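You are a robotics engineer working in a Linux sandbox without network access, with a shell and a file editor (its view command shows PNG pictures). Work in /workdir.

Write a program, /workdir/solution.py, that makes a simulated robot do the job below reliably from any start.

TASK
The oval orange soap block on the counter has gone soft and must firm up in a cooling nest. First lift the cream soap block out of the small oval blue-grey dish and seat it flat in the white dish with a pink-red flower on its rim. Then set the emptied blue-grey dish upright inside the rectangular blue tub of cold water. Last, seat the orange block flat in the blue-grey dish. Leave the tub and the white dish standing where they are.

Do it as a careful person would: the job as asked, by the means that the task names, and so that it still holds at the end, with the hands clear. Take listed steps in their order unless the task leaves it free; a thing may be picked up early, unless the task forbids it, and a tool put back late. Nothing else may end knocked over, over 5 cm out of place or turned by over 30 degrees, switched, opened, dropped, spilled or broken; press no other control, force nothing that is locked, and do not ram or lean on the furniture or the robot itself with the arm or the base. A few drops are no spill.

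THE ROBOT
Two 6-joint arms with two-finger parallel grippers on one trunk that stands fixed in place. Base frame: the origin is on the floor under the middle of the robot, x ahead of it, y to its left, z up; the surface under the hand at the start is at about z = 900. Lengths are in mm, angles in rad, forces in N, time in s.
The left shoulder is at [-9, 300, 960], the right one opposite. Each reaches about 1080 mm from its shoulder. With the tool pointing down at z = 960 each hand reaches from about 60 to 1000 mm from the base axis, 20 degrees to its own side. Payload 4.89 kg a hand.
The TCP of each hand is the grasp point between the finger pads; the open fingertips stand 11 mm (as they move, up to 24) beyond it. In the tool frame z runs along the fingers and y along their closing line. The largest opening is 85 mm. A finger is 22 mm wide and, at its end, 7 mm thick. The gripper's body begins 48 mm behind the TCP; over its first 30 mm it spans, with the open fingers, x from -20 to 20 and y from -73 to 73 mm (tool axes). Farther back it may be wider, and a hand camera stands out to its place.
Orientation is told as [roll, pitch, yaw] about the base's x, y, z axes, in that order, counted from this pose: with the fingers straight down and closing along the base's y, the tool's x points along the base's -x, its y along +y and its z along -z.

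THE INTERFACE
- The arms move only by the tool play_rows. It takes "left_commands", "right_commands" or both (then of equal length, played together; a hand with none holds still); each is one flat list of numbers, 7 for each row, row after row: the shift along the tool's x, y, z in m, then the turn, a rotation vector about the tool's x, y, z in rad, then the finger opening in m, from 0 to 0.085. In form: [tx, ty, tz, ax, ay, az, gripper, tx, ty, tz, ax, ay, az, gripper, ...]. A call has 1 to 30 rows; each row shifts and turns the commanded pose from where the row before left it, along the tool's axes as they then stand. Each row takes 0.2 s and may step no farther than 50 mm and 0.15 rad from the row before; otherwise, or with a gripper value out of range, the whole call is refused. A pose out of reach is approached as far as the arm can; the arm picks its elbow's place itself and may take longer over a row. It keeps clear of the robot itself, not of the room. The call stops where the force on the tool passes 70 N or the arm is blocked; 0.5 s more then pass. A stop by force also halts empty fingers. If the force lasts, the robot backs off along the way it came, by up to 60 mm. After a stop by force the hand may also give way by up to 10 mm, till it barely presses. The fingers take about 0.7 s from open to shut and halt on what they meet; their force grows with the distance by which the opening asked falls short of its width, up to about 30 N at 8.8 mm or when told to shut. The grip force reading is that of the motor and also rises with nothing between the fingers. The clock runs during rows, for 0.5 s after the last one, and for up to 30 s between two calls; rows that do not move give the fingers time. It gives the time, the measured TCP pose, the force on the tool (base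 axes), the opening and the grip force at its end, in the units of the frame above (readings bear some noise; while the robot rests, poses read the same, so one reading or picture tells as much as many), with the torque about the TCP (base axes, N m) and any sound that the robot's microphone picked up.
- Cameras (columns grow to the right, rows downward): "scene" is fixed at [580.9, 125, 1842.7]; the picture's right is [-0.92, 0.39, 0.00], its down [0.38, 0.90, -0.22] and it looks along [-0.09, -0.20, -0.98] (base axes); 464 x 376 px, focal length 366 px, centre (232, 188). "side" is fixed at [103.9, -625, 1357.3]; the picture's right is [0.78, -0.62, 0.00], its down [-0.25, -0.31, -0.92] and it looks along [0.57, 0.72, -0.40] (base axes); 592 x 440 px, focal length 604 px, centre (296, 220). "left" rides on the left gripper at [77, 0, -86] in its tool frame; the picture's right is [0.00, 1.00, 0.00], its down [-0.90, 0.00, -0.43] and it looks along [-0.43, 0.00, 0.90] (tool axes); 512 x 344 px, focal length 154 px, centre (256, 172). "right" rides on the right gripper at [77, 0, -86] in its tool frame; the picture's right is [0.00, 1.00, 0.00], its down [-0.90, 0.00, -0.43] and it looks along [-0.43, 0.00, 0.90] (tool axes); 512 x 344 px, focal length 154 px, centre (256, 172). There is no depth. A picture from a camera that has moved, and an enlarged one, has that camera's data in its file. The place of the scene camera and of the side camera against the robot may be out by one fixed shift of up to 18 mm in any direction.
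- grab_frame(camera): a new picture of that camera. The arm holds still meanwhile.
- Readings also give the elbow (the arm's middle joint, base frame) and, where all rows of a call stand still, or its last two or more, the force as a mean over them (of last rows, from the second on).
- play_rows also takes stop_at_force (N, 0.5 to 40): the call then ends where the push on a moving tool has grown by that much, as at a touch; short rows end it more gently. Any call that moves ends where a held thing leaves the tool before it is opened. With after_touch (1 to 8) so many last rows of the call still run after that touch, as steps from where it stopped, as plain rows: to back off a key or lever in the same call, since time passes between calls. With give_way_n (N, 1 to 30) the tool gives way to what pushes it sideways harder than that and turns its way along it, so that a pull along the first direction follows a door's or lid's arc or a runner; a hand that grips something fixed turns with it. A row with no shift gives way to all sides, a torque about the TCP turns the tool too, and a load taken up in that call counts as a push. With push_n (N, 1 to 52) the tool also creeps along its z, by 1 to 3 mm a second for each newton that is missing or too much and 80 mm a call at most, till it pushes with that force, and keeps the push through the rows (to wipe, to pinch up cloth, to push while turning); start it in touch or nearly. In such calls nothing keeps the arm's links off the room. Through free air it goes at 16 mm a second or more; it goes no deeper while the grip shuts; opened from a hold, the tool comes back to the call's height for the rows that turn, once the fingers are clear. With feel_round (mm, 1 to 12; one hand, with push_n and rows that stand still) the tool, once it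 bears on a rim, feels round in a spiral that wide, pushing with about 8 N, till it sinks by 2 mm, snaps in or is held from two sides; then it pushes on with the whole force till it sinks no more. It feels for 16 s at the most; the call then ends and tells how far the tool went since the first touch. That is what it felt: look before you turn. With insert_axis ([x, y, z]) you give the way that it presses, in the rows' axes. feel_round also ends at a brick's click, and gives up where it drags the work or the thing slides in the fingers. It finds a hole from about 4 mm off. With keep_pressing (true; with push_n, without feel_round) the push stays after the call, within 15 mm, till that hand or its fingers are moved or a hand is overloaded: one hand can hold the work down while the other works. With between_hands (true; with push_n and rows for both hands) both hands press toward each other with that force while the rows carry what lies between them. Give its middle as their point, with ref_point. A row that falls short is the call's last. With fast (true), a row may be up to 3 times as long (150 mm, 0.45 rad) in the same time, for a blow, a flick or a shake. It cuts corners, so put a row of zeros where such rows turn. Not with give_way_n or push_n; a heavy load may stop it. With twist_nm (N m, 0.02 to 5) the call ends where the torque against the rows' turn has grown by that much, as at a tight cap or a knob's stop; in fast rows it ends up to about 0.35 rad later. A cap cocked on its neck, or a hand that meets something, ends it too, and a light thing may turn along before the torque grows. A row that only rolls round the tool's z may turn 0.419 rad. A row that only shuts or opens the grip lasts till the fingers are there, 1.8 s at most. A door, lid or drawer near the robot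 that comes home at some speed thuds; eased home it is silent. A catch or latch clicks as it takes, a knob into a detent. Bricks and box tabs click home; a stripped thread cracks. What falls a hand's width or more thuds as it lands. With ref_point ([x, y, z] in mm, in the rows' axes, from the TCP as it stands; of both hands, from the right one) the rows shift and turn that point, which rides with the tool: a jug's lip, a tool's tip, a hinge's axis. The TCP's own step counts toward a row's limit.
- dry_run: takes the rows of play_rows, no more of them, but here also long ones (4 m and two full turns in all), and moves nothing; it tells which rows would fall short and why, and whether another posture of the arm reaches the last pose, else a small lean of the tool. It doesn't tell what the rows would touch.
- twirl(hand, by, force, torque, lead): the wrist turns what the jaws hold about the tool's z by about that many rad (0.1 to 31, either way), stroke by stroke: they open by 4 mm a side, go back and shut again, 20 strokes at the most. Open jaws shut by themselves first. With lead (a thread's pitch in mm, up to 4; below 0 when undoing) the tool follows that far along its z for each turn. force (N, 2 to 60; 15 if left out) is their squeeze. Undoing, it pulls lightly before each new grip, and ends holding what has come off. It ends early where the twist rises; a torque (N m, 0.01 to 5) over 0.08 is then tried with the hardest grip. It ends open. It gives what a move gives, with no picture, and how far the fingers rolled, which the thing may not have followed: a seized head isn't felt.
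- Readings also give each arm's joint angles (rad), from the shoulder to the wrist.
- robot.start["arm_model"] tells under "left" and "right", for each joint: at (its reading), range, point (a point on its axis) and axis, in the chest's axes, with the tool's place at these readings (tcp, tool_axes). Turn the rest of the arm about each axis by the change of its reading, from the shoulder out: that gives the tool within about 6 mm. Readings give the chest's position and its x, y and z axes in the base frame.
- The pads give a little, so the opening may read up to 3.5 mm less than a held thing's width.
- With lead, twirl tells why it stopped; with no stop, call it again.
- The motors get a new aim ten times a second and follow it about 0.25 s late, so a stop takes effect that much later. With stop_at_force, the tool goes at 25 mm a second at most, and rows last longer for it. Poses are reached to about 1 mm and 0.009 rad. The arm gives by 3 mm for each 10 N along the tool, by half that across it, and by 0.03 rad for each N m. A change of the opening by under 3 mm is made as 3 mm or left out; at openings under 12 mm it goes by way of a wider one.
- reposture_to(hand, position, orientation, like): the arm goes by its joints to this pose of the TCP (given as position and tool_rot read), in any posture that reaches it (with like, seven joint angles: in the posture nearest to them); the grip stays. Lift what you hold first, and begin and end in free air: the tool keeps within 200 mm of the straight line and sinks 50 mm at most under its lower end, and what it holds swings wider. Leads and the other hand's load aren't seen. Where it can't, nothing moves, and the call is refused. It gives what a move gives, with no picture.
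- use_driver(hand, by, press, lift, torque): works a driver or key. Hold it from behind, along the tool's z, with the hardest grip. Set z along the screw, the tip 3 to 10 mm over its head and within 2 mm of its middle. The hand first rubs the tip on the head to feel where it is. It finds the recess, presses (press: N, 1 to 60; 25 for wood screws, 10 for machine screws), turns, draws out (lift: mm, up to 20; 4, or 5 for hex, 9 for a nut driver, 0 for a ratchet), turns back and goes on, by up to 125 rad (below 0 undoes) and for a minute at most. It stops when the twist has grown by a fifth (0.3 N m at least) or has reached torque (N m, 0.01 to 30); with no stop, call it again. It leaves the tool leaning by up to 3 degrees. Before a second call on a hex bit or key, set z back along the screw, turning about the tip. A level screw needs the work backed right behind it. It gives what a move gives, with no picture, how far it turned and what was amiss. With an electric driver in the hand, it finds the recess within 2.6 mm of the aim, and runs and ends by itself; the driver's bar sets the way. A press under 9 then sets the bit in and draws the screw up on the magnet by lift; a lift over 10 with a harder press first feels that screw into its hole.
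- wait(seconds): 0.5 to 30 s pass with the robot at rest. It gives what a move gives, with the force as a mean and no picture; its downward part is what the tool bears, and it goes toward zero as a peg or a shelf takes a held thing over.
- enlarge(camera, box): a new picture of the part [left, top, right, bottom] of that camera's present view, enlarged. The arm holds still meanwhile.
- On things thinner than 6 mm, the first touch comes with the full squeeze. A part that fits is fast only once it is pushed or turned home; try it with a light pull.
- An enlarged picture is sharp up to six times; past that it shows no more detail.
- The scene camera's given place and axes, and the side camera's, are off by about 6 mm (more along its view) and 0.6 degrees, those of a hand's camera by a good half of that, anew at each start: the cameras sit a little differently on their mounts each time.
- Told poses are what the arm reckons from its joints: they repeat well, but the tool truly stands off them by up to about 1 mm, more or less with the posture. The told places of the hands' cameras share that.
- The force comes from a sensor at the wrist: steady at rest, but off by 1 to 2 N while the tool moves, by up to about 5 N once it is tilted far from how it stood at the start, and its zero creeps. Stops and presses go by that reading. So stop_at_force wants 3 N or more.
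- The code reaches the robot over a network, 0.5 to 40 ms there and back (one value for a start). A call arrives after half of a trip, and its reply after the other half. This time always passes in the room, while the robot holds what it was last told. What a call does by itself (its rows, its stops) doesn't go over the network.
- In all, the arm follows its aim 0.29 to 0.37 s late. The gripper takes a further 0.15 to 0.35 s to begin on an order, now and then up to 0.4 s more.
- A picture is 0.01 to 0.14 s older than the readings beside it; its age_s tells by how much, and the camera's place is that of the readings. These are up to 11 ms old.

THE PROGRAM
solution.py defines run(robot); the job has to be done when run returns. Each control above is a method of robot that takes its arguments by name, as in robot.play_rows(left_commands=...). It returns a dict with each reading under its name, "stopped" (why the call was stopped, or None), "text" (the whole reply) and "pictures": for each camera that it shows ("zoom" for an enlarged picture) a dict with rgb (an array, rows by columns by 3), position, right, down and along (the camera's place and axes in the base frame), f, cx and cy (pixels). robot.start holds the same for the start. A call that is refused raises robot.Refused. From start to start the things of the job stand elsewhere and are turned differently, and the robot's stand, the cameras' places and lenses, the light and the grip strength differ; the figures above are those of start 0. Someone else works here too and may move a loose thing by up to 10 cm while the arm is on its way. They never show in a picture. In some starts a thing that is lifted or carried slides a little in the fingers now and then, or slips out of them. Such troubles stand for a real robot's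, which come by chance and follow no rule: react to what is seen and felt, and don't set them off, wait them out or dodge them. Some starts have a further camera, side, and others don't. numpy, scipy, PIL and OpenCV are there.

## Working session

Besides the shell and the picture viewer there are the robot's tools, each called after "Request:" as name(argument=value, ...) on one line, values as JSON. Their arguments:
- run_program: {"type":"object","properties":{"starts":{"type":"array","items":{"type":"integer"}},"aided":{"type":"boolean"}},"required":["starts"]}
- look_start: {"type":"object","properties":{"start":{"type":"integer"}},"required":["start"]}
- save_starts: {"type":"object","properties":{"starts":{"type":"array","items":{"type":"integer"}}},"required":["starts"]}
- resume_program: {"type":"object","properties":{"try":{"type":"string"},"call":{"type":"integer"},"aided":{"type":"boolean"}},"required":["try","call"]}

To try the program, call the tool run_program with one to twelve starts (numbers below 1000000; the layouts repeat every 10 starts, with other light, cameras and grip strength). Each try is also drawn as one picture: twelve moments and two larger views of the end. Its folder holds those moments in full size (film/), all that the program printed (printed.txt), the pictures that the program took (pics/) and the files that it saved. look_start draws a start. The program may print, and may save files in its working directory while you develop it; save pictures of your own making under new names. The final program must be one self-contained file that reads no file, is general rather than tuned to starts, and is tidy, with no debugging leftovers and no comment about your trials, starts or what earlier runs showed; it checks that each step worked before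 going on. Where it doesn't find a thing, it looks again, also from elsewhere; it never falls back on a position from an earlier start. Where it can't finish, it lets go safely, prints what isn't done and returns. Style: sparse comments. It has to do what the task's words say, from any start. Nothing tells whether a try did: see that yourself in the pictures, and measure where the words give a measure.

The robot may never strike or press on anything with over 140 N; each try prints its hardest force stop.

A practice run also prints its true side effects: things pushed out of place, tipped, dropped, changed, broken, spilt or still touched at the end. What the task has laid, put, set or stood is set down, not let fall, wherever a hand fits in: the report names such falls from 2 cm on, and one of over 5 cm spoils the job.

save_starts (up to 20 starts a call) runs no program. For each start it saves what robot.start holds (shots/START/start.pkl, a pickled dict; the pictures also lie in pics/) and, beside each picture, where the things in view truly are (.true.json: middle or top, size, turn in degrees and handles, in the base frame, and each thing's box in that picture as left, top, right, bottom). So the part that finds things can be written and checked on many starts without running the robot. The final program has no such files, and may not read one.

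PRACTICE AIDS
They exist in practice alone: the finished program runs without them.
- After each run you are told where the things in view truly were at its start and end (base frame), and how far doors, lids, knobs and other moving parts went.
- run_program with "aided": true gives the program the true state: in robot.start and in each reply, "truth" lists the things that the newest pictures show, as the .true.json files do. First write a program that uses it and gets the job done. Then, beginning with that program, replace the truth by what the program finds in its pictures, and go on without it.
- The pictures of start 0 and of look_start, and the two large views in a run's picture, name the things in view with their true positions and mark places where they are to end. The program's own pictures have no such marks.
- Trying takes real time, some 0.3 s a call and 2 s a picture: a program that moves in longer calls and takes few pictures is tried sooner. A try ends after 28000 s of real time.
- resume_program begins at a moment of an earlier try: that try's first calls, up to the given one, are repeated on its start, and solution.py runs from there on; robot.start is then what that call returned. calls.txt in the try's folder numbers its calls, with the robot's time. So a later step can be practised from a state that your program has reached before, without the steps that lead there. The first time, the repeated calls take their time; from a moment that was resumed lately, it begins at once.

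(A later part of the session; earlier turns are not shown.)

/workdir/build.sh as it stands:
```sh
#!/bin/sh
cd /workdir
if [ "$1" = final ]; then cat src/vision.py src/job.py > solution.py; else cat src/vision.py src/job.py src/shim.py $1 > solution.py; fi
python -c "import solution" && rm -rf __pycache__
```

```bash
cd /workdir; cat src/job.py
```

```text
# ---------------------------------------------------------------- robot

DOWN = np.diag([-1.0, 1.0, -1.0])
WIDE_OPEN = 85.0
LOOK_HEIGHT = COUNTER + 150     # of the TCP, for close looks and for travel
SURVEY_HEIGHT = COUNTER + 290
CARRY_HEIGHT = COUNTER + 85     # of a carried thing's lowest point


def tool_pose(position, roll=0.0, pitch=0.0, yaw=0.0):
    return Pose(np.array(position, float), Rotation.from_euler("xyz", [roll, pitch, yaw]).as_matrix() @ DOWN)


def tool_angles(pose):
    return Rotation.from_matrix(pose.R @ DOWN).as_euler("xyz")


class Camera:
    def __init__(self, robot, name):
        self.robot, self.name = robot, name
        self.first = View(robot.start["pictures"][name], np.zeros(2, np.float32))
        self.cast = None

    def picture(self, point=None, radius=None):
        """The whole picture, or the part about a point as the camera stood at the start."""
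        if point is None:
            return self.robot.grab_frame(camera=self.name)["pictures"][self.name]
        size = np.array(self.first.visible.shape[::-1])
        half = np.clip(radius * self.first.scale(point) * np.array([1.25, 1.0]), 16, size / 2)
        middle = np.clip(self.first.project(point), half, size - half)
        box = [int(v) for v in np.r_[middle - half, middle + half]]
        return self.robot.enlarge(camera=self.name, box=box)["pictures"]["zoom"]

    def look(self, point=None, radius=None, correction=0.0):
        view = View(self.picture(point, radius), self.cast, correction)
        self.cast = view.cast
        return view


class Hand(Camera):
    """An arm with its gripper and camera."""

    def __init__(self, robot, side):
        super().__init__(robot, side)
        self.reading = robot.start
        self.first_pose = self.pose
        self.side = 1 if side == "left" else -1
        self.opening = WIDE_OPEN
        self.correction = np.zeros(3)   # of the camera's place, in the tool frame
        self.calibrated = False
        self.load = None                # (shape, pose in the tool frame)

    @property
    def pose(self):
        return tool_pose(self.reading[self.name + "_position"], *self.reading[self.name + "_tool_rot"])

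    @property
    def gap(self):
        return self.reading[self.name + "_finger_gap"]

    @property
    def holding(self):
        return self.load is not None and self.gap > self.opening + 2.5

    def look(self, point=None, radius=None, past_load=True):
        if point is not None:
            point = self.first_pose @ (self.pose.inverse() @ point)
        view = super().look(point, radius, self.pose.R @ self.correction)
        for part in gripper_parts(self.gap):
            view.hide(self.pose @ part)
        if self.load and past_load:
            shape, held = self.load
            view.hide(self.pose @ held @ shape.body, 4.0)
        return view

    def play(self, rows, **options):
        """False if the rows were cut short."""
        for i in range(0, len(rows), 30):
            commands = [float(v) for row in rows[i:i + 30] for v in (*row, self.opening / 1000)]
            self.reading = self.robot.play_rows(**{self.name + "_commands": commands}, **options)
            if self.reading["stopped"]:
                return False
        return True

    def grip(self, opening):
        self.opening = opening
        self.play([np.zeros(6)])

    def move(self, goal, step=35.0, **options):
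        """The load, or else the TCP, goes in a straight line; the wrist turns by way of its middle."""
        start = self.pose
        if not start.differs(goal, 0.5, 0.008):
            return True
        point = self.load[1].p if self.load else np.zeros(3)
        ends, angles = np.array([start @ point, goal @ point]), np.array([tool_angles(start), tool_angles(goal)])
        count = int(max(np.linalg.norm(ends[1] - ends[0]) / step, np.abs(angles[1] - angles[0]).sum() / 0.13)) + 1
        rows = []
        for share in np.arange(1, count + 1) / count:
            pose = tool_pose([1 - share, share] @ ends, *[1 - share, share] @ angles)
            pose = pose.shifted(-pose.R @ point)
            change = start.inverse() @ pose
            rows.append(np.r_[change.p / 1000, Rotation.from_matrix(change.R).as_rotvec()])
            start = pose
        return self.play(rows, **options)

    def feel(self, goal, step=5.0, force=4.0):
        """Moves until something is touched; returns how far short of the goal that was."""
        self.move(goal, step, stop_at_force=force)
        return np.linalg.norm(self.pose.p - goal.p)

    def travel(self, goal):
        if self.pose.p[2] < LOOK_HEIGHT - 5:
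            self.move(self.pose.at_height(LOOK_HEIGHT), 20.0)
        if not self.load:
            self.opening = WIDE_OPEN
        self.move(goal)

    def withdraw(self):
        self.move(self.pose.backed(45), 10.0)

    def park(self):
        self.travel(tool_pose([430, 380 * self.side, SURVEY_HEIGHT]))


# ---------------------------------------------------------------- grasps

@dataclass(eq=False)
class Grasp:
    tool: Pose           # in the thing's frame
    opening: float
    squeeze: float
    release: float
    aside: float = 0.0   # it is set down this far along its length, to leave room for a finger
    penalty: float = 0.0


def soap_grasps(soap):
    length, width = 2 * np.array(soap.half)
    for yaw in (0, np.pi):
        yield Grasp(tool_pose([0, 0, 13.5], yaw=yaw), width + 8, width - 7, width + 5)
        yield Grasp(tool_pose([0, 0, 7], yaw=yaw + np.pi / 2), length + 8, length - 7, length + 6, penalty=12.0)


def leans(tool):
    """The tool leaning about its closing line; less so away from the robot, where tall things stand."""
    yaw = tool_angles(tool)[2]
    poses = [tool_pose(tool.p, pitch=pitch, yaw=yaw) for pitch in (-0.5, -0.3, 0.3, 0.5)]
    return [pose for pose in poses if pose.R[0, 2] > -0.35]


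def skew_grasps(soap, pose):
    """Leaning pinches from every side, to get a soap out of a tight spot or off its side."""
    for yaw in pose.yaw + np.arange(24) * np.pi / 12:
        for middle in leans(tool_pose(pose.p, yaw=yaw)):
            width = np.ptp(pose @ soap.body @ middle.R[:, 1])
            tool = middle.backed(fingertip(width - 6) + 6 - soap.rest)
            yield Grasp(pose.inverse() @ tool, width + 8, 2 * soap.rest - 7, width + 8)


def cages(soap, pose, floor, turned):
    """Loose holds on the top of a soap, with the fingertips above the rim of its dish."""
    gap = 1.76 * (soap.half[0] if turned else soap.half[1])
    for yaw in pose.yaw + turned + np.array([0, np.pi]):
        tool = tool_pose([*pose.p[:2], floor + 2 * soap.rest - 7 + fingertip(gap)], yaw=yaw)
        opening = np.ptp(pose @ soap.body @ tool.R[:, 1]) + 4
        yield Grasp(pose.inverse() @ tool, opening, gap, opening)


def flattest(pose, grasp):
    """How a thing in that grasp comes closest to lying flat as the tool leans."""
    return min((tool @ grasp.tool.inverse() for tool in leans(pose @ grasp.tool)), key=lambda laid: laid.tilt)


def rim_grasps():
    """A pinch on either end of the dish, leaning as its wall does so that it hangs level."""
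    for end in (-1, 1):
        for yaw in (-np.pi / 2, np.pi / 2):
            tip = Pose(np.array([52.0 * end, 0, 16.8]), turn([0, 0.26 * end, 0]) @ tool_pose([0, 0, 0], yaw=yaw).R)
            yield Grasp(tip.backed(fingertip(20)), 20, 0, 14, aside=-10.0 * end)


GRASPS = {CREAM: list(soap_grasps(CREAM)), ORANGE: list(soap_grasps(ORANGE)), DISH: list(rim_grasps())}


def gripper_points(gap):
    """Points spread through the gripper and its camera."""
    camera = np.array([[x, y, z] for z in (-65, -110) for y in (-25, 25) for x in (55, 100)], float)
    shares = [np.c_[1 - s, s] for s in (np.linspace(0, 1, n) for n in (3, 4, 4))]
    return np.concatenate([np.einsum("ia,jb,kc,abcd->ijkd", *shares, part.reshape(2, 2, 2, 3)).reshape(-1, 3)
                           for part in gripper_parts(gap) + [camera]])


def seat(thing, vessel, grasp, yaw):
    """Where the thing is to lie, in the vessel's frame."""
    return Pose.flat(grasp.aside * np.cos(yaw), 0, vessel.floor + thing.rest, yaw)


# ---------------------------------------------------------------- job

class Failure(Exception):
    pass


STEPS = [(CREAM, FLOWERED, [DISH]), (DISH, TUB, []), (ORANGE, DISH, [TUB])]   # thing, vessel, what else is near
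COUNTER_MIDDLE, COUNTER_EXTENT = (600, 0), (300, 650)
NEAT, PASSABLE, ANYWHERE = 4.5, 8.0, 35.0   # how far off the middle of its dish a soap may lie


class Job:
    def __init__(self, robot):
        self.scene = Camera(robot, "scene")
        self.hands = Hand(robot, "left"), Hand(robot, "right")
        self.hand = self.hands[0]
        self.known = {}
        self.missed = {}        # where a thing last seemed not to be
        self.handled = set()
        self.unsettled = set()  # handled, and not felt to stand in its vessel since
        self.blocked = []       # tool poses at which a grasp has failed
        self.clutter = Clutter()
        self.done = []

    # ------------------------------------------------------------ finding

    def use(self, y):
        """Works with the hand on that side; the other one makes way."""
        self.hand, other = self.hands if y > 0 else self.hands[::-1]
        other.park()
        return self.hand

    def holder(self, shape, point):
        """The vessel that a thing would lie in there, if any."""
        for vessel in (DISH, FLOWERED, TUB):
            if vessel in self.known and vessel.half[0] > shape.half[0]:
                if np.all(np.abs(self.known[vessel].inverse() @ point)[:2] < 0.55 * np.array(vessel.half)):
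                    return vessel
        return None

    def ground(self, shape, point):
        vessel = self.holder(shape, point)
        return self.known[vessel].p[2] + vessel.floor if vessel else COUNTER

    def match(self, shape, views, point, extent):
        """The thing near that point, level on its ground unless it has been handled and clearly lies askew."""
        foot = self.ground(shape, point)
        level = search(shape, views[0], point[:2], (extent, extent), foot)[0]
        if self.ground(shape, level.pose.p) != foot:
            foot = self.ground(shape, level.pose.p)
            level = search(shape, views[0], level.pose.p[:2], (20, 20), foot)[0]
        if len(views) > 1:
            level = fit(shape, views, level.pose)
        if shape in self.handled:
            askew = fit_askew(shape, views, level.pose)
            clearer = askew.edge > (1.2 if len(views) == 1 else 1.12) * level.edge and askew.score > level.score
            if clearer and askew.pose.differs(level.pose, 6.0, 0.2):
                return askew
        level.pose = level.pose.levelled().at_height(foot + shape.rest)
        return level

    def spot(self, camera, shape, wide):
        """Picks out the likeliest places in a whole picture and makes sure in enlargements."""
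        checked = []
        for rough in search(shape, wide, COUNTER_MIDDLE, COUNTER_EXTENT, count=6, cell=3.0):
            if rough.score > 0.02 and all(np.linalg.norm(rough.pose.p - p) > 30 for p in checked):
                checked.append(rough.pose.p)
                seen = self.match(shape, [camera.look(rough.pose.p, shape.half[0] + 60)], rough.pose.p, 40)
                if seen.score >= shape.enough:
                    self.known[shape] = seen.pose
                    return True
        return False

    def find(self, shape):
        """Looks over the whole counter, from one place after another."""
        hand = self.hand
        for y in (None, 230, 0, 400, -200):
            if y is not None:
                hand.travel(tool_pose([500, y * hand.side, SURVEY_HEIGHT], pitch=-0.2))
            below = np.array([hand.pose.p[0] + 80 * (y is not None), hand.pose.p[1], COUNTER])
            for camera, part in ((hand, ()), (hand, (below, 220)), (self.scene, ())):
                if self.spot(camera, shape, camera.look(*part)):
                    return
        raise Failure(f"the {shape.name} is not to be seen")

    def survey(self):
        views = {}
        for hand in self.hands:
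            hand.travel(tool_pose([500, 230 * hand.side, SURVEY_HEIGHT], pitch=-0.2))
            views[hand] = hand.look()
        views[self.scene] = self.scene.look()
        for shape in (TUB, FLOWERED, DISH, CREAM, ORANGE):
            cameras = self.hands if shape in (FLOWERED, DISH, CREAM) else self.hands[::-1]
            if not any(self.spot(camera, shape, views[camera]) for camera in (*cameras, self.scene)):
                self.use(cameras[0].side)
                self.find(shape)
        for hand in self.hands:
            self.clutter.add(views[hand], self.known)

    def look_down_on(self, shape, yaw):
        hand = self.hand
        point = self.known[shape].p
        above = tool_pose([point[0] - 20 * abs(yaw), point[1], LOOK_HEIGHT], yaw=yaw)
        if hand.load:
            above = above.shifted(above.R @ [-25, 0, -55])
        if hand.pose.differs(above, 25.0, 0.1):
            hand.travel(above)
        return hand.look(point, shape.half[0] + 65)

    def locate(self, shape):
        """Measures the thing from close above, going after it if it is not where it was."""
        yaws = self.hand.side * np.array([0, -1.2, 1.2])
        for _ in range(7):
            guess = self.known[shape].p
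            views = [self.look_down_on(shape, yaws[0])]
            seen = self.match(shape, views, guess, 60)
            if seen.score >= shape.enough:
                self.known[shape] = seen.pose
                if np.linalg.norm((seen.pose.p - guess)[:2]) > 30:
                    continue
                if seen.pose.tilt > 1e-3 or shape in self.unsettled:
                    views.append(self.look_down_on(shape, yaws[1]))
                    seen = self.match(shape, views, guess, 60)
                if seen.score >= shape.enough:
                    self.known[shape] = seen.pose
                    return seen.pose
            self.find(shape)
            if np.linalg.norm((self.known[shape].p - guess)[:2]) < 30:
                yaws = np.roll(yaws, -1)
        raise Failure(f"the {shape.name} cannot be made out")

    def calibrate(self, shape):
        """Finds where the hand's camera really sits from looks at one thing with the wrist turned."""
        hand = self.hand
        for _ in range(3):
            if hand.calibrated:
                return
            pose = self.locate(shape)
            foot = self.ground(shape, pose.p) + shape.rest
            system, seen = [], []
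            for yaw, back in ((0, 0), (np.pi / 2, 30), (-np.pi / 2, 30)):
                hand.travel(tool_pose([pose.p[0] - back, pose.p[1], LOOK_HEIGHT], yaw=yaw))
                view = hand.look(pose.p, shape.half[0] + 45)
                level = search(shape, view, pose.p[:2], (24, 24), foot)[0]
                seen.append(fit(shape, [view], level.pose, STANDING + [0, 0, 15, 0, 0, 0], 4.0).pose.p - foot * UP)
                system.append(np.c_[-hand.pose.R, np.eye(3)[:, :2]])
            system, seen = np.concatenate(system), np.concatenate(seen)
            solution = np.linalg.lstsq(system, seen, rcond=None)[0]
            if np.linalg.norm(hand.correction + solution[:3]) < 25:
                hand.correction = hand.correction + solution[:3]
                hand.calibrated = np.abs(system @ solution - seen).max() < 2.5

    def still_there(self, shape):
        """Whether the thing is where it was measured; a part of it in view will do."""
        pose = self.known[shape]
        view = self.hand.look(pose.p, shape.half[0] + 45)
        here = fit(shape, [view], pose, UNMOVED, 1.5)
        rival = search(shape, view, pose.p[:2], (50, 50), pose.p[2] - shape.rest)[0]
        moved = rival.score > max(1.3 * here.score, 0.6 * shape.enough) and np.linalg.norm(rival.pose.p - pose.p) > 4
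        if not moved and here.score >= 0.5 * shape.enough:
            return True
        if np.linalg.norm(self.missed.get(shape, np.inf) - pose.p) < 4:
            return True     # missed here before and then found unmoved: the view is poor
        self.missed[shape] = pose.p
        if moved:
            self.known[shape] = rival.pose
        return False

    # ------------------------------------------------------------ handling

    def effort(self, tool, opening, thing):
        """How much the gripper would be in the way of other things there, and how the wrist would be strained."""
        points = tool @ gripper_points(opening)
        cost = 2.0 * self.clutter.count(points)
        for shape, pose in self.known.items():
            if shape is not thing:
                top = pose @ (shape.lines[0] if shape.lines else shape.body)
                apart = np.linalg.norm(points[:, None, :2] - top[None, :, :2], axis=2)
                below = np.clip((top[None, :, 2] - points[:, None, 2]) / 8, 0, 1)
                cost += (np.clip(4 - apart, 0, 3) * below).max(1).sum()
        yaw = abs(tool_angles(tool)[2])
        cost += yaw ** 2 + 500 * max(0, yaw - 2.1)
        return cost - 6 * tool.R[0, 2] + 10 * tool.tilt + 150 * max(0, tool.tilt - 0.6)

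    def pick_effort(self, thing, grasp):
        tool = self.known[thing] @ grasp.tool
        failures = sum(np.linalg.norm(tool.p - other.p) < 6 and abs(tool.R[:, 1] @ other.R[:, 1]) > 0.98
                       for other in self.blocked)
        return self.effort(tool, grasp.opening, thing) + grasp.penalty + 120 * failures

    def plan(self, thing, vessel):
        """The grasp, and the thing's yaw in the vessel, that take the least effort."""
        def total(option):
            grasp, yaw = option
            tool = self.known[vessel] @ seat(thing, vessel, grasp, yaw) @ grasp.tool
            return self.pick_effort(thing, grasp) + self.effort(tool, grasp.release, thing)

        return min(((grasp, yaw) for grasp in GRASPS[thing] for yaw in (0.0, np.pi)), key=total)

    def open_spot(self, soap, grasp):
        """A place on the counter near the soap with room all round."""
        pose = flattest(self.known[soap], grasp)
        others = {shape: other for shape, other in self.known.items() if shape is not soap}
        room = np.concatenate([oval(r, r, z, spacing=8) for r, z in ((20, -10), (40, -10), (60, -10), (65, 30), (85, 65))])
        nearest = min(other.p[0] for other in self.known.values())

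        def cost(spot):
            taken = any(np.all(np.abs(other.inverse() @ spot.p)[:2] < np.array(shape.half) + 55)
                        for shape, other in others.items())
            return (1000 * taken + 2 * self.clutter.count(spot.p + room) + np.linalg.norm(spot.p - pose.p) / 20
                    + self.effort(spot @ grasp.tool, grasp.release, soap))

        return min((Pose(np.array([x, y, COUNTER + soap.rest]), pose.R) for x in np.arange(nearest, pose.p[0] + 90, 30)
                    for y in pose.p[1] + np.arange(-150, 151, 30)), key=cost)

    def lay_out(self, soap):
        """Takes a soap from close beside something, or off its side, and lays it flat in the open."""
        pose = self.known[soap]
        grasp = min(skew_grasps(soap, pose),
                    key=lambda option: self.pick_effort(soap, option) + 200 * max(flattest(pose, option).tilt, 0.3))
        spot = self.open_spot(soap, grasp)
        if self.pick(soap, grasp):
            self.set_down(spot)
            self.let_go(grasp)

    def nudge(self, soap, vessel):
        """Slides a soap to the middle of the dish it lies in, crosswise and then lengthwise."""
        hand = self.hand
        middle = self.known[vessel]
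        for turned in (0, np.pi / 2):
            pose = self.locate(soap)
            goal = Pose(np.r_[middle.p[:2], pose.p[2]], turn(UP * wrap(middle.yaw - pose.yaw, np.pi)) @ pose.R)
            cage = min(cages(soap, pose, middle.p[2] + vessel.floor, turned),
                       key=lambda c: sum(self.effort(end @ c.tool, c.opening, soap) for end in (pose, goal)))
            if self.reach(soap, cage):
                hand.grip(cage.squeeze)
                hand.feel(goal @ cage.tool)
                hand.grip(cage.release)
                hand.withdraw()
                self.known[soap] = goal

    def reach(self, thing, grasp):
        """Brings the open fingers round the thing; False if it has moved or something is in the way."""
        hand = self.hand
        tool = self.known[thing] @ grasp.tool
        if tool.tilt > 1.0:
            raise Failure(f"the {thing.name} lies too steeply to be taken")
        hand.opening = grasp.opening
        hand.move(tool.backed(45).at_height(max(LOOK_HEIGHT + 10, tool.p[2] + 60)))
        for goal in (tool.backed(45), tool):
            short = hand.feel(goal)
            moved = not self.still_there(thing)
            if moved or short > 4:
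                if not moved:
                    self.blocked.append(tool)
                if goal is tool:
                    hand.withdraw()
                return False
        self.handled.add(thing)
        self.unsettled.add(thing)
        return True

    def pick(self, thing, grasp):
        hand = self.hand
        if not self.reach(thing, grasp):
            return False
        hand.load = thing, hand.pose.inverse() @ self.known[thing]
        hand.grip(grasp.squeeze)
        if hand.holding and hand.gap < grasp.release - 1:
            return True
        self.blocked.append(hand.pose)
        self.let_go(grasp)
        return False

    def let_go(self, grasp):
        hand = self.hand
        thing, held = hand.load
        self.known[thing] = hand.pose @ held
        hand.load = None
        hand.grip(grasp.release)
        hand.withdraw()

    def check_load(self):
        """Sees how the thing lies in the fingers; False if it has gone."""
        hand = self.hand
        if hand.holding:
            thing, held = hand.load
            pose, pads = hand.pose @ held, hand.pose.backed(-17)
            view = hand.look(pose.p, thing.half[0] + 30, past_load=False)
            here, rival = fit(thing, [view], pose, UNMOVED, 1.5), fit_held(thing, view, pads, pose)
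            if rival.edge > 1.2 * here.edge and rival.score > 0.6 * thing.enough:
                hand.load = thing, hand.pose.inverse() @ rival.pose
        return hand.holding

    def over(self, goal, height):
        """The tool's pose that has the load straight over its goal, its lowest point at that height."""
        thing, held = self.hand.load
        return goal.shifted(UP * (height - (goal @ thing.body)[:, 2].min())) @ held.inverse()

    def lift(self):
        hand = self.hand
        thing, held = hand.load
        pose = hand.pose @ held
        if hand.holding and (pose @ thing.body)[:, 2].min() < CARRY_HEIGHT - 4:
            hand.move(self.over(pose, CARRY_HEIGHT), 12.0)

    def set_down(self, pose):
        hand = self.hand
        self.lift()
        if hand.holding:
            hand.move(self.over(pose, CARRY_HEIGHT), 22.0)
        if hand.holding:
            hand.feel(pose.shifted(-6 * UP) @ hand.load[1].inverse(), 3.0, 3.5)

    def place(self, vessel, grasp, yaw):
        """Carries the load to the vessel and sets it down in it; False if it is lost or doesn't go in."""
        hand = self.hand
        place = seat(hand.load[0], vessel, grasp, yaw)
        for _ in range(3):
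            self.lift()
            if not self.check_load():
                break
            self.lift()
            hand.move(self.over(self.known[vessel] @ place, CARRY_HEIGHT), 22.0)
            if self.lower(vessel, place):
                return True
        return False

    def lower(self, vessel, place):
        """Goes down in stages, checking load and vessel; True once the load rests on the vessel's floor."""
        hand = self.hand
        for _ in range(5):
            if not self.check_load():
                return False
            if not self.still_there(vessel):
                self.lift()
                if hand.holding:
                    self.locate(vessel)
                return False
            goal = self.known[vessel] @ place
            hover = self.over(goal, self.known[vessel].p[2] + vessel.level + 14)
            if not hand.pose.differs(hover, 2.0, 0.04):
                break
            if hand.feel(hover) > 4:
                return False
        tool = goal @ hand.load[1].inverse()
        if hand.feel(tool.shifted(10 * UP), force=3.5) > 4:
            return False
        hand.feel(tool.shifted(-6 * UP), 2.0, 3.5)
        return hand.holding and hand.pose.p[2] < tool.p[2] + 5.5

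    def centred(self, thing, vessel, slack):
        """Whether the thing lies along the vessel; a soap within `slack` of its middle."""
        pose = self.known[vessel].inverse() @ self.known[thing]
        room = np.array(vessel.half) - thing.half if thing is DISH else slack
        return np.all(np.abs(pose.p[:2]) < room) and abs(wrap(pose.yaw, np.pi)) < slack / 22

    def seated(self, thing, vessel, slack):
        height = self.known[thing].p[2] - thing.rest - self.known[vessel].p[2] - vessel.floor
        return self.centred(thing, vessel, slack) and abs(height) < 5 and self.known[thing].tilt < 0.15

    def verify(self, thing, vessel, slack):
        try:
            self.locate(vessel)
            self.locate(thing)
        except Failure:
            self.hand.park()
            wide = self.scene.look()
            if not (self.spot(self.scene, vessel, wide) and self.spot(self.scene, thing, wide)):
                raise
        return self.seated(thing, vessel, slack)

    def make_room(self, soap, effort, last):
        """Shifts a soap that cannot be taken as it lies, by another means than `last`; tells by which, if any."""
        pose = self.known[soap]
        vessel = self.holder(soap, pose.p)
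        if vessel in (DISH, FLOWERED) and not self.centred(soap, vessel, PASSABLE) and last != "nudge":
            self.nudge(soap, vessel)
            return "nudge"
        if pose.tilt > 0.7 or (effort > 110 and last != "lay out"):
            self.lay_out(soap)
            return "lay out"
        return None

    def transfer(self, thing, vessel, near):
        hand = self.use((self.known[thing].p[1] + self.known[vessel].p[1]) / 2)
        self.calibrate(TUB if vessel is DISH else vessel)
        shifted, slack = None, NEAT
        for _ in range(12):
            for shape in sorted([thing, vessel, *near], key=lambda s: -s.half[0]):
                self.locate(shape)
                if shape in (thing, vessel):
                    self.clutter.add(hand.look(), self.known)
            start = self.known[thing]
            grasp, yaw = self.plan(thing, vessel)
            effort = self.pick_effort(thing, grasp)
            if effort > 20 and self.seated(thing, vessel, PASSABLE):
                return      # in place already, with little room to take it up again
            shifted = thing is not DISH and self.make_room(thing, effort, shifted)
            if shifted or not self.pick(thing, grasp):
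                continue
            placed = False
            try:
                placed = self.place(vessel, grasp, yaw)
            finally:
                if not placed:
                    self.set_down(start)
                self.let_go(grasp)
            if placed:
                self.unsettled.remove(thing)
                if self.verify(thing, vessel, slack):
                    return
                slack = min(slack + 1.5, PASSABLE)
        if not self.verify(thing, vessel, ANYWHERE):
            raise Failure(f"the {thing.name} could not be seated in the {vessel.name}")

    def work(self):
        self.survey()
        for step in STEPS:
            self.transfer(*step)
            self.done.append(step)
        for step in STEPS[::-1]:
            self.use(self.known[step[1]].p[1])
            self.done.remove(step)
            if not self.verify(*step[:2], PASSABLE):
                self.transfer(*step)
            self.done.append(step)


def run(robot):
    job = Job(robot)
    try:
        job.work()
    except (Failure, robot.Refused) as reason:
        print("Stopped:", reason)
    for hand in job.hands:
        hand.park()
    for step in STEPS:
        print("Done:" if step in job.done else "NOT done:", step[0].name, "into the", step[1].name)
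```

```bash
cd /workdir; cat src/shim.py; cat tools/brief.py; ./build.sh; wc -l solution.py
```

```text
# ======================= development shim (not part of the final program)
import pickle as _pk, time as _time, traceback as _tb
_N = {CREAM: 'milk soap bar', ORANGE: 'honey soap bar', DISH: 'soap dish', TUB: 'tablet tub', FLOWERED: 'flower dish'}
_S = dict(t=0.0, truth={}, rec=[], stack=[], job=None)
def _log(*a):
    with open('log.txt', 'a') as f: print('%6.1f' % _S['t'], ' ' * len(_S['stack']), *a, file=f)
def _f(x):
    if isinstance(x, Pose): return '[%.1f %.1f %.1f y%.1f t%.1f]' % (*x.p, np.degrees(x.yaw), np.degrees(x.tilt))
    if isinstance(x, Shape): return x.name.split()[0]
    if isinstance(x, Sighting): return '%s s%.2f e%.2f c%.2f v%.2f' % (_f(x.pose), x.score, x.edge, x.colour, x.seen)
    if isinstance(x, Grasp): return 'G%s' % ([g.index(x) for g in GRASPS.values() if x in g] or ['skew'])[0]
    if isinstance(x, (tuple, list)): return '(' + ' '.join(_f(y) for y in x) + ')'
    if isinstance(x, np.ndarray): return str(x.round(1))
    if isinstance(x, Camera): return x.name
    if isinstance(x, View): return 'V'
    if isinstance(x, float): return '%.1f' % x
    return str(x)
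def _true(sh):
    t = _S['truth'].get(_N[sh])
    if not t: return None
    c = np.array(t.get('centre', t.get('top')), float)
    return c, t['yaw'] + (90 if sh in (DISH, FLOWERED) else 0), t.get('tilt', 0), t['at']
def _err(sh, pose):
    t = _true(sh)
    if t is None or pose is None: return ''
    c = pose @ (UP * {DISH: 14.3, TUB: 4, FLOWERED: 6}.get(sh, 0))
    return 'ERR %s y%.1f tt%d%s' % ((c - t[0]).round(1), np.degrees(wrap(pose.yaw - np.radians(t[1]), sh.period)), t[2], '' if t[3] == len(_S['rec']) else ' (old)')
class _Robot:
    def __init__(s, r):
        s.r, s.start, s.Refused = r, r.start, r.Refused
        if not all(c in r.start.get('pictures', {}) for c in ('scene', 'left', 'right')):
            pics = {c: r.grab_frame(camera=c)['pictures'][c] for c in ('scene', 'left', 'right')}
            s.start = dict(r.wait(seconds=0.5), pictures=pics)
    def __getattr__(s, name):
        def call(**kw):
            r = getattr(s.r, name)(**kw)
            _S['t'] = r.get('time_s', _S['t'])
            if r.get('stopped'): _log('STOP', r['stopped'][:40], _S['job'].hand.name, r[_S['job'].hand.name + '_position'], r[_S['job'].hand.name + '_force'])
            if 'heard' in r.get('text', '') or 'sound' in r.get('text', ''): _log('SOUND', [l for l in r['text'].split('\n') if 'heard' in l or 'sound' in l])
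            if name in ('grab_frame', 'enlarge'):
                for t in r.get('truth', []): _S['truth'][t['name']] = dict(t, at=len(_S['rec']) + 1)
                job = _S['job']; cam = kw['camera']
                d = dict(tag='/'.join(_S['stack']), cam=cam, pic=r['pictures']['zoom' if name == 'enlarge' else cam], zoom=name == 'enlarge', t=_S['t'], truth={k: dict(v) for k, v in _S['truth'].items()},
                         known={k.name: (v.p, v.R) for k, v in job.known.items()}, cast=job.scene.cast)
                for h in job.hands:
                    if h.name == cam: d.update(side=cam, p=h.pose.p, R=h.pose.R, gap=h.gap, corr=h.correction.copy(), cast=h.cast, load=h.load and (h.load[0].name, h.load[1].p, h.load[1].R))
                _S['rec'].append(d)
            return r
        return call
def _wrap(cls, name, after):
    fn = getattr(cls, name)
    def w(self, *a, **k):
        _S['stack'].append(name + ''.join(':' + _f(x) for x in a if isinstance(x, Shape)))
        try: r = fn(self, *a, **k)
        finally: _S['stack'].pop()
        extra = after(self, a, r)
        if extra is not None: _log('#%d' % (len(_S['rec']) - 1), name, _f([x for x in a if isinstance(x, (Shape, Camera, Grasp))]), '->', _f(r), extra)
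        return r
    setattr(cls, name, w)
_wrap(Job, 'match', lambda s, a, r: _err(a[0], r.pose))
_wrap(Job, 'locate', lambda s, a, r: _err(a[0], r) if r.tilt > 1e-3 else None)
_wrap(Job, 'still_there', lambda s, a, r: ' known ' + _err(a[0], s.known[a[0]]))
_wrap(Job, 'calibrate', lambda s, a, r: _f(s.hand.correction) + str(s.hand.calibrated))
_wrap(Job, 'check_load', lambda s, a, r: 'gap %.1f ' % s.hand.gap + _f(s.hand.pose @ s.hand.load[1]) + _err(s.hand.load[0], s.hand.pose @ s.hand.load[1]))
_C = []
_wrap(Job, 'effort', lambda s, a, r: _C.append(int(round(r))))
def _pl(s, a, r):
    out = 'pick %s put %s' % (_C[-16::4], _C[-15::2]); _C.clear(); return out
_wrap(Job, 'plan', _pl)
_wrap(Job, 'open_spot', lambda s, a, r: _C.clear() or '')
for _n in ('pick', 'lower', 'place', 'verify', 'find', 'transfer', 'set_down', 'lay_out', 'nudge', 'reach'):
    _wrap(Job, _n, lambda s, a, r: 'gap %.1f ' % s.hand.gap + _f(s.hand.pose.p) + _f(tool_angles(s.hand.pose)))
_wrap(Job, 'spot', lambda s, a, r: None if r else '')
_init = Job.__init__
def _i(self, robot): _S['job'] = self; _init(self, robot)
Job.__init__ = _i
_run = run
def run(robot):
    try: _run(_Robot(robot))
    except Exception: _log(_tb.format_exc()); raise
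    finally:
        _log('END cpu %.0f' % _time.process_time()); _pk.dump(_S['rec'], open('rec.pkl', 'wb'))
import sys,re,glob
for pat in sys.argv[1:]:
  for f in sorted(glob.glob(f'/workdir/runs/{pat}*/log.txt')):
    print('==',f.split('/')[-2])
    for l in open(f):
        l=re.sub(r' +',' ',l.rstrip())
        if re.search(r'SOUND|find|Trace|Error|END|locate|lay_out|nudge|\]False|(reach|pick|place|verify|still_there|spot|lower) .*-> False',l) or re.search(r'pick \(.*skew',l): print(l[:150])
1198 solution.py
```

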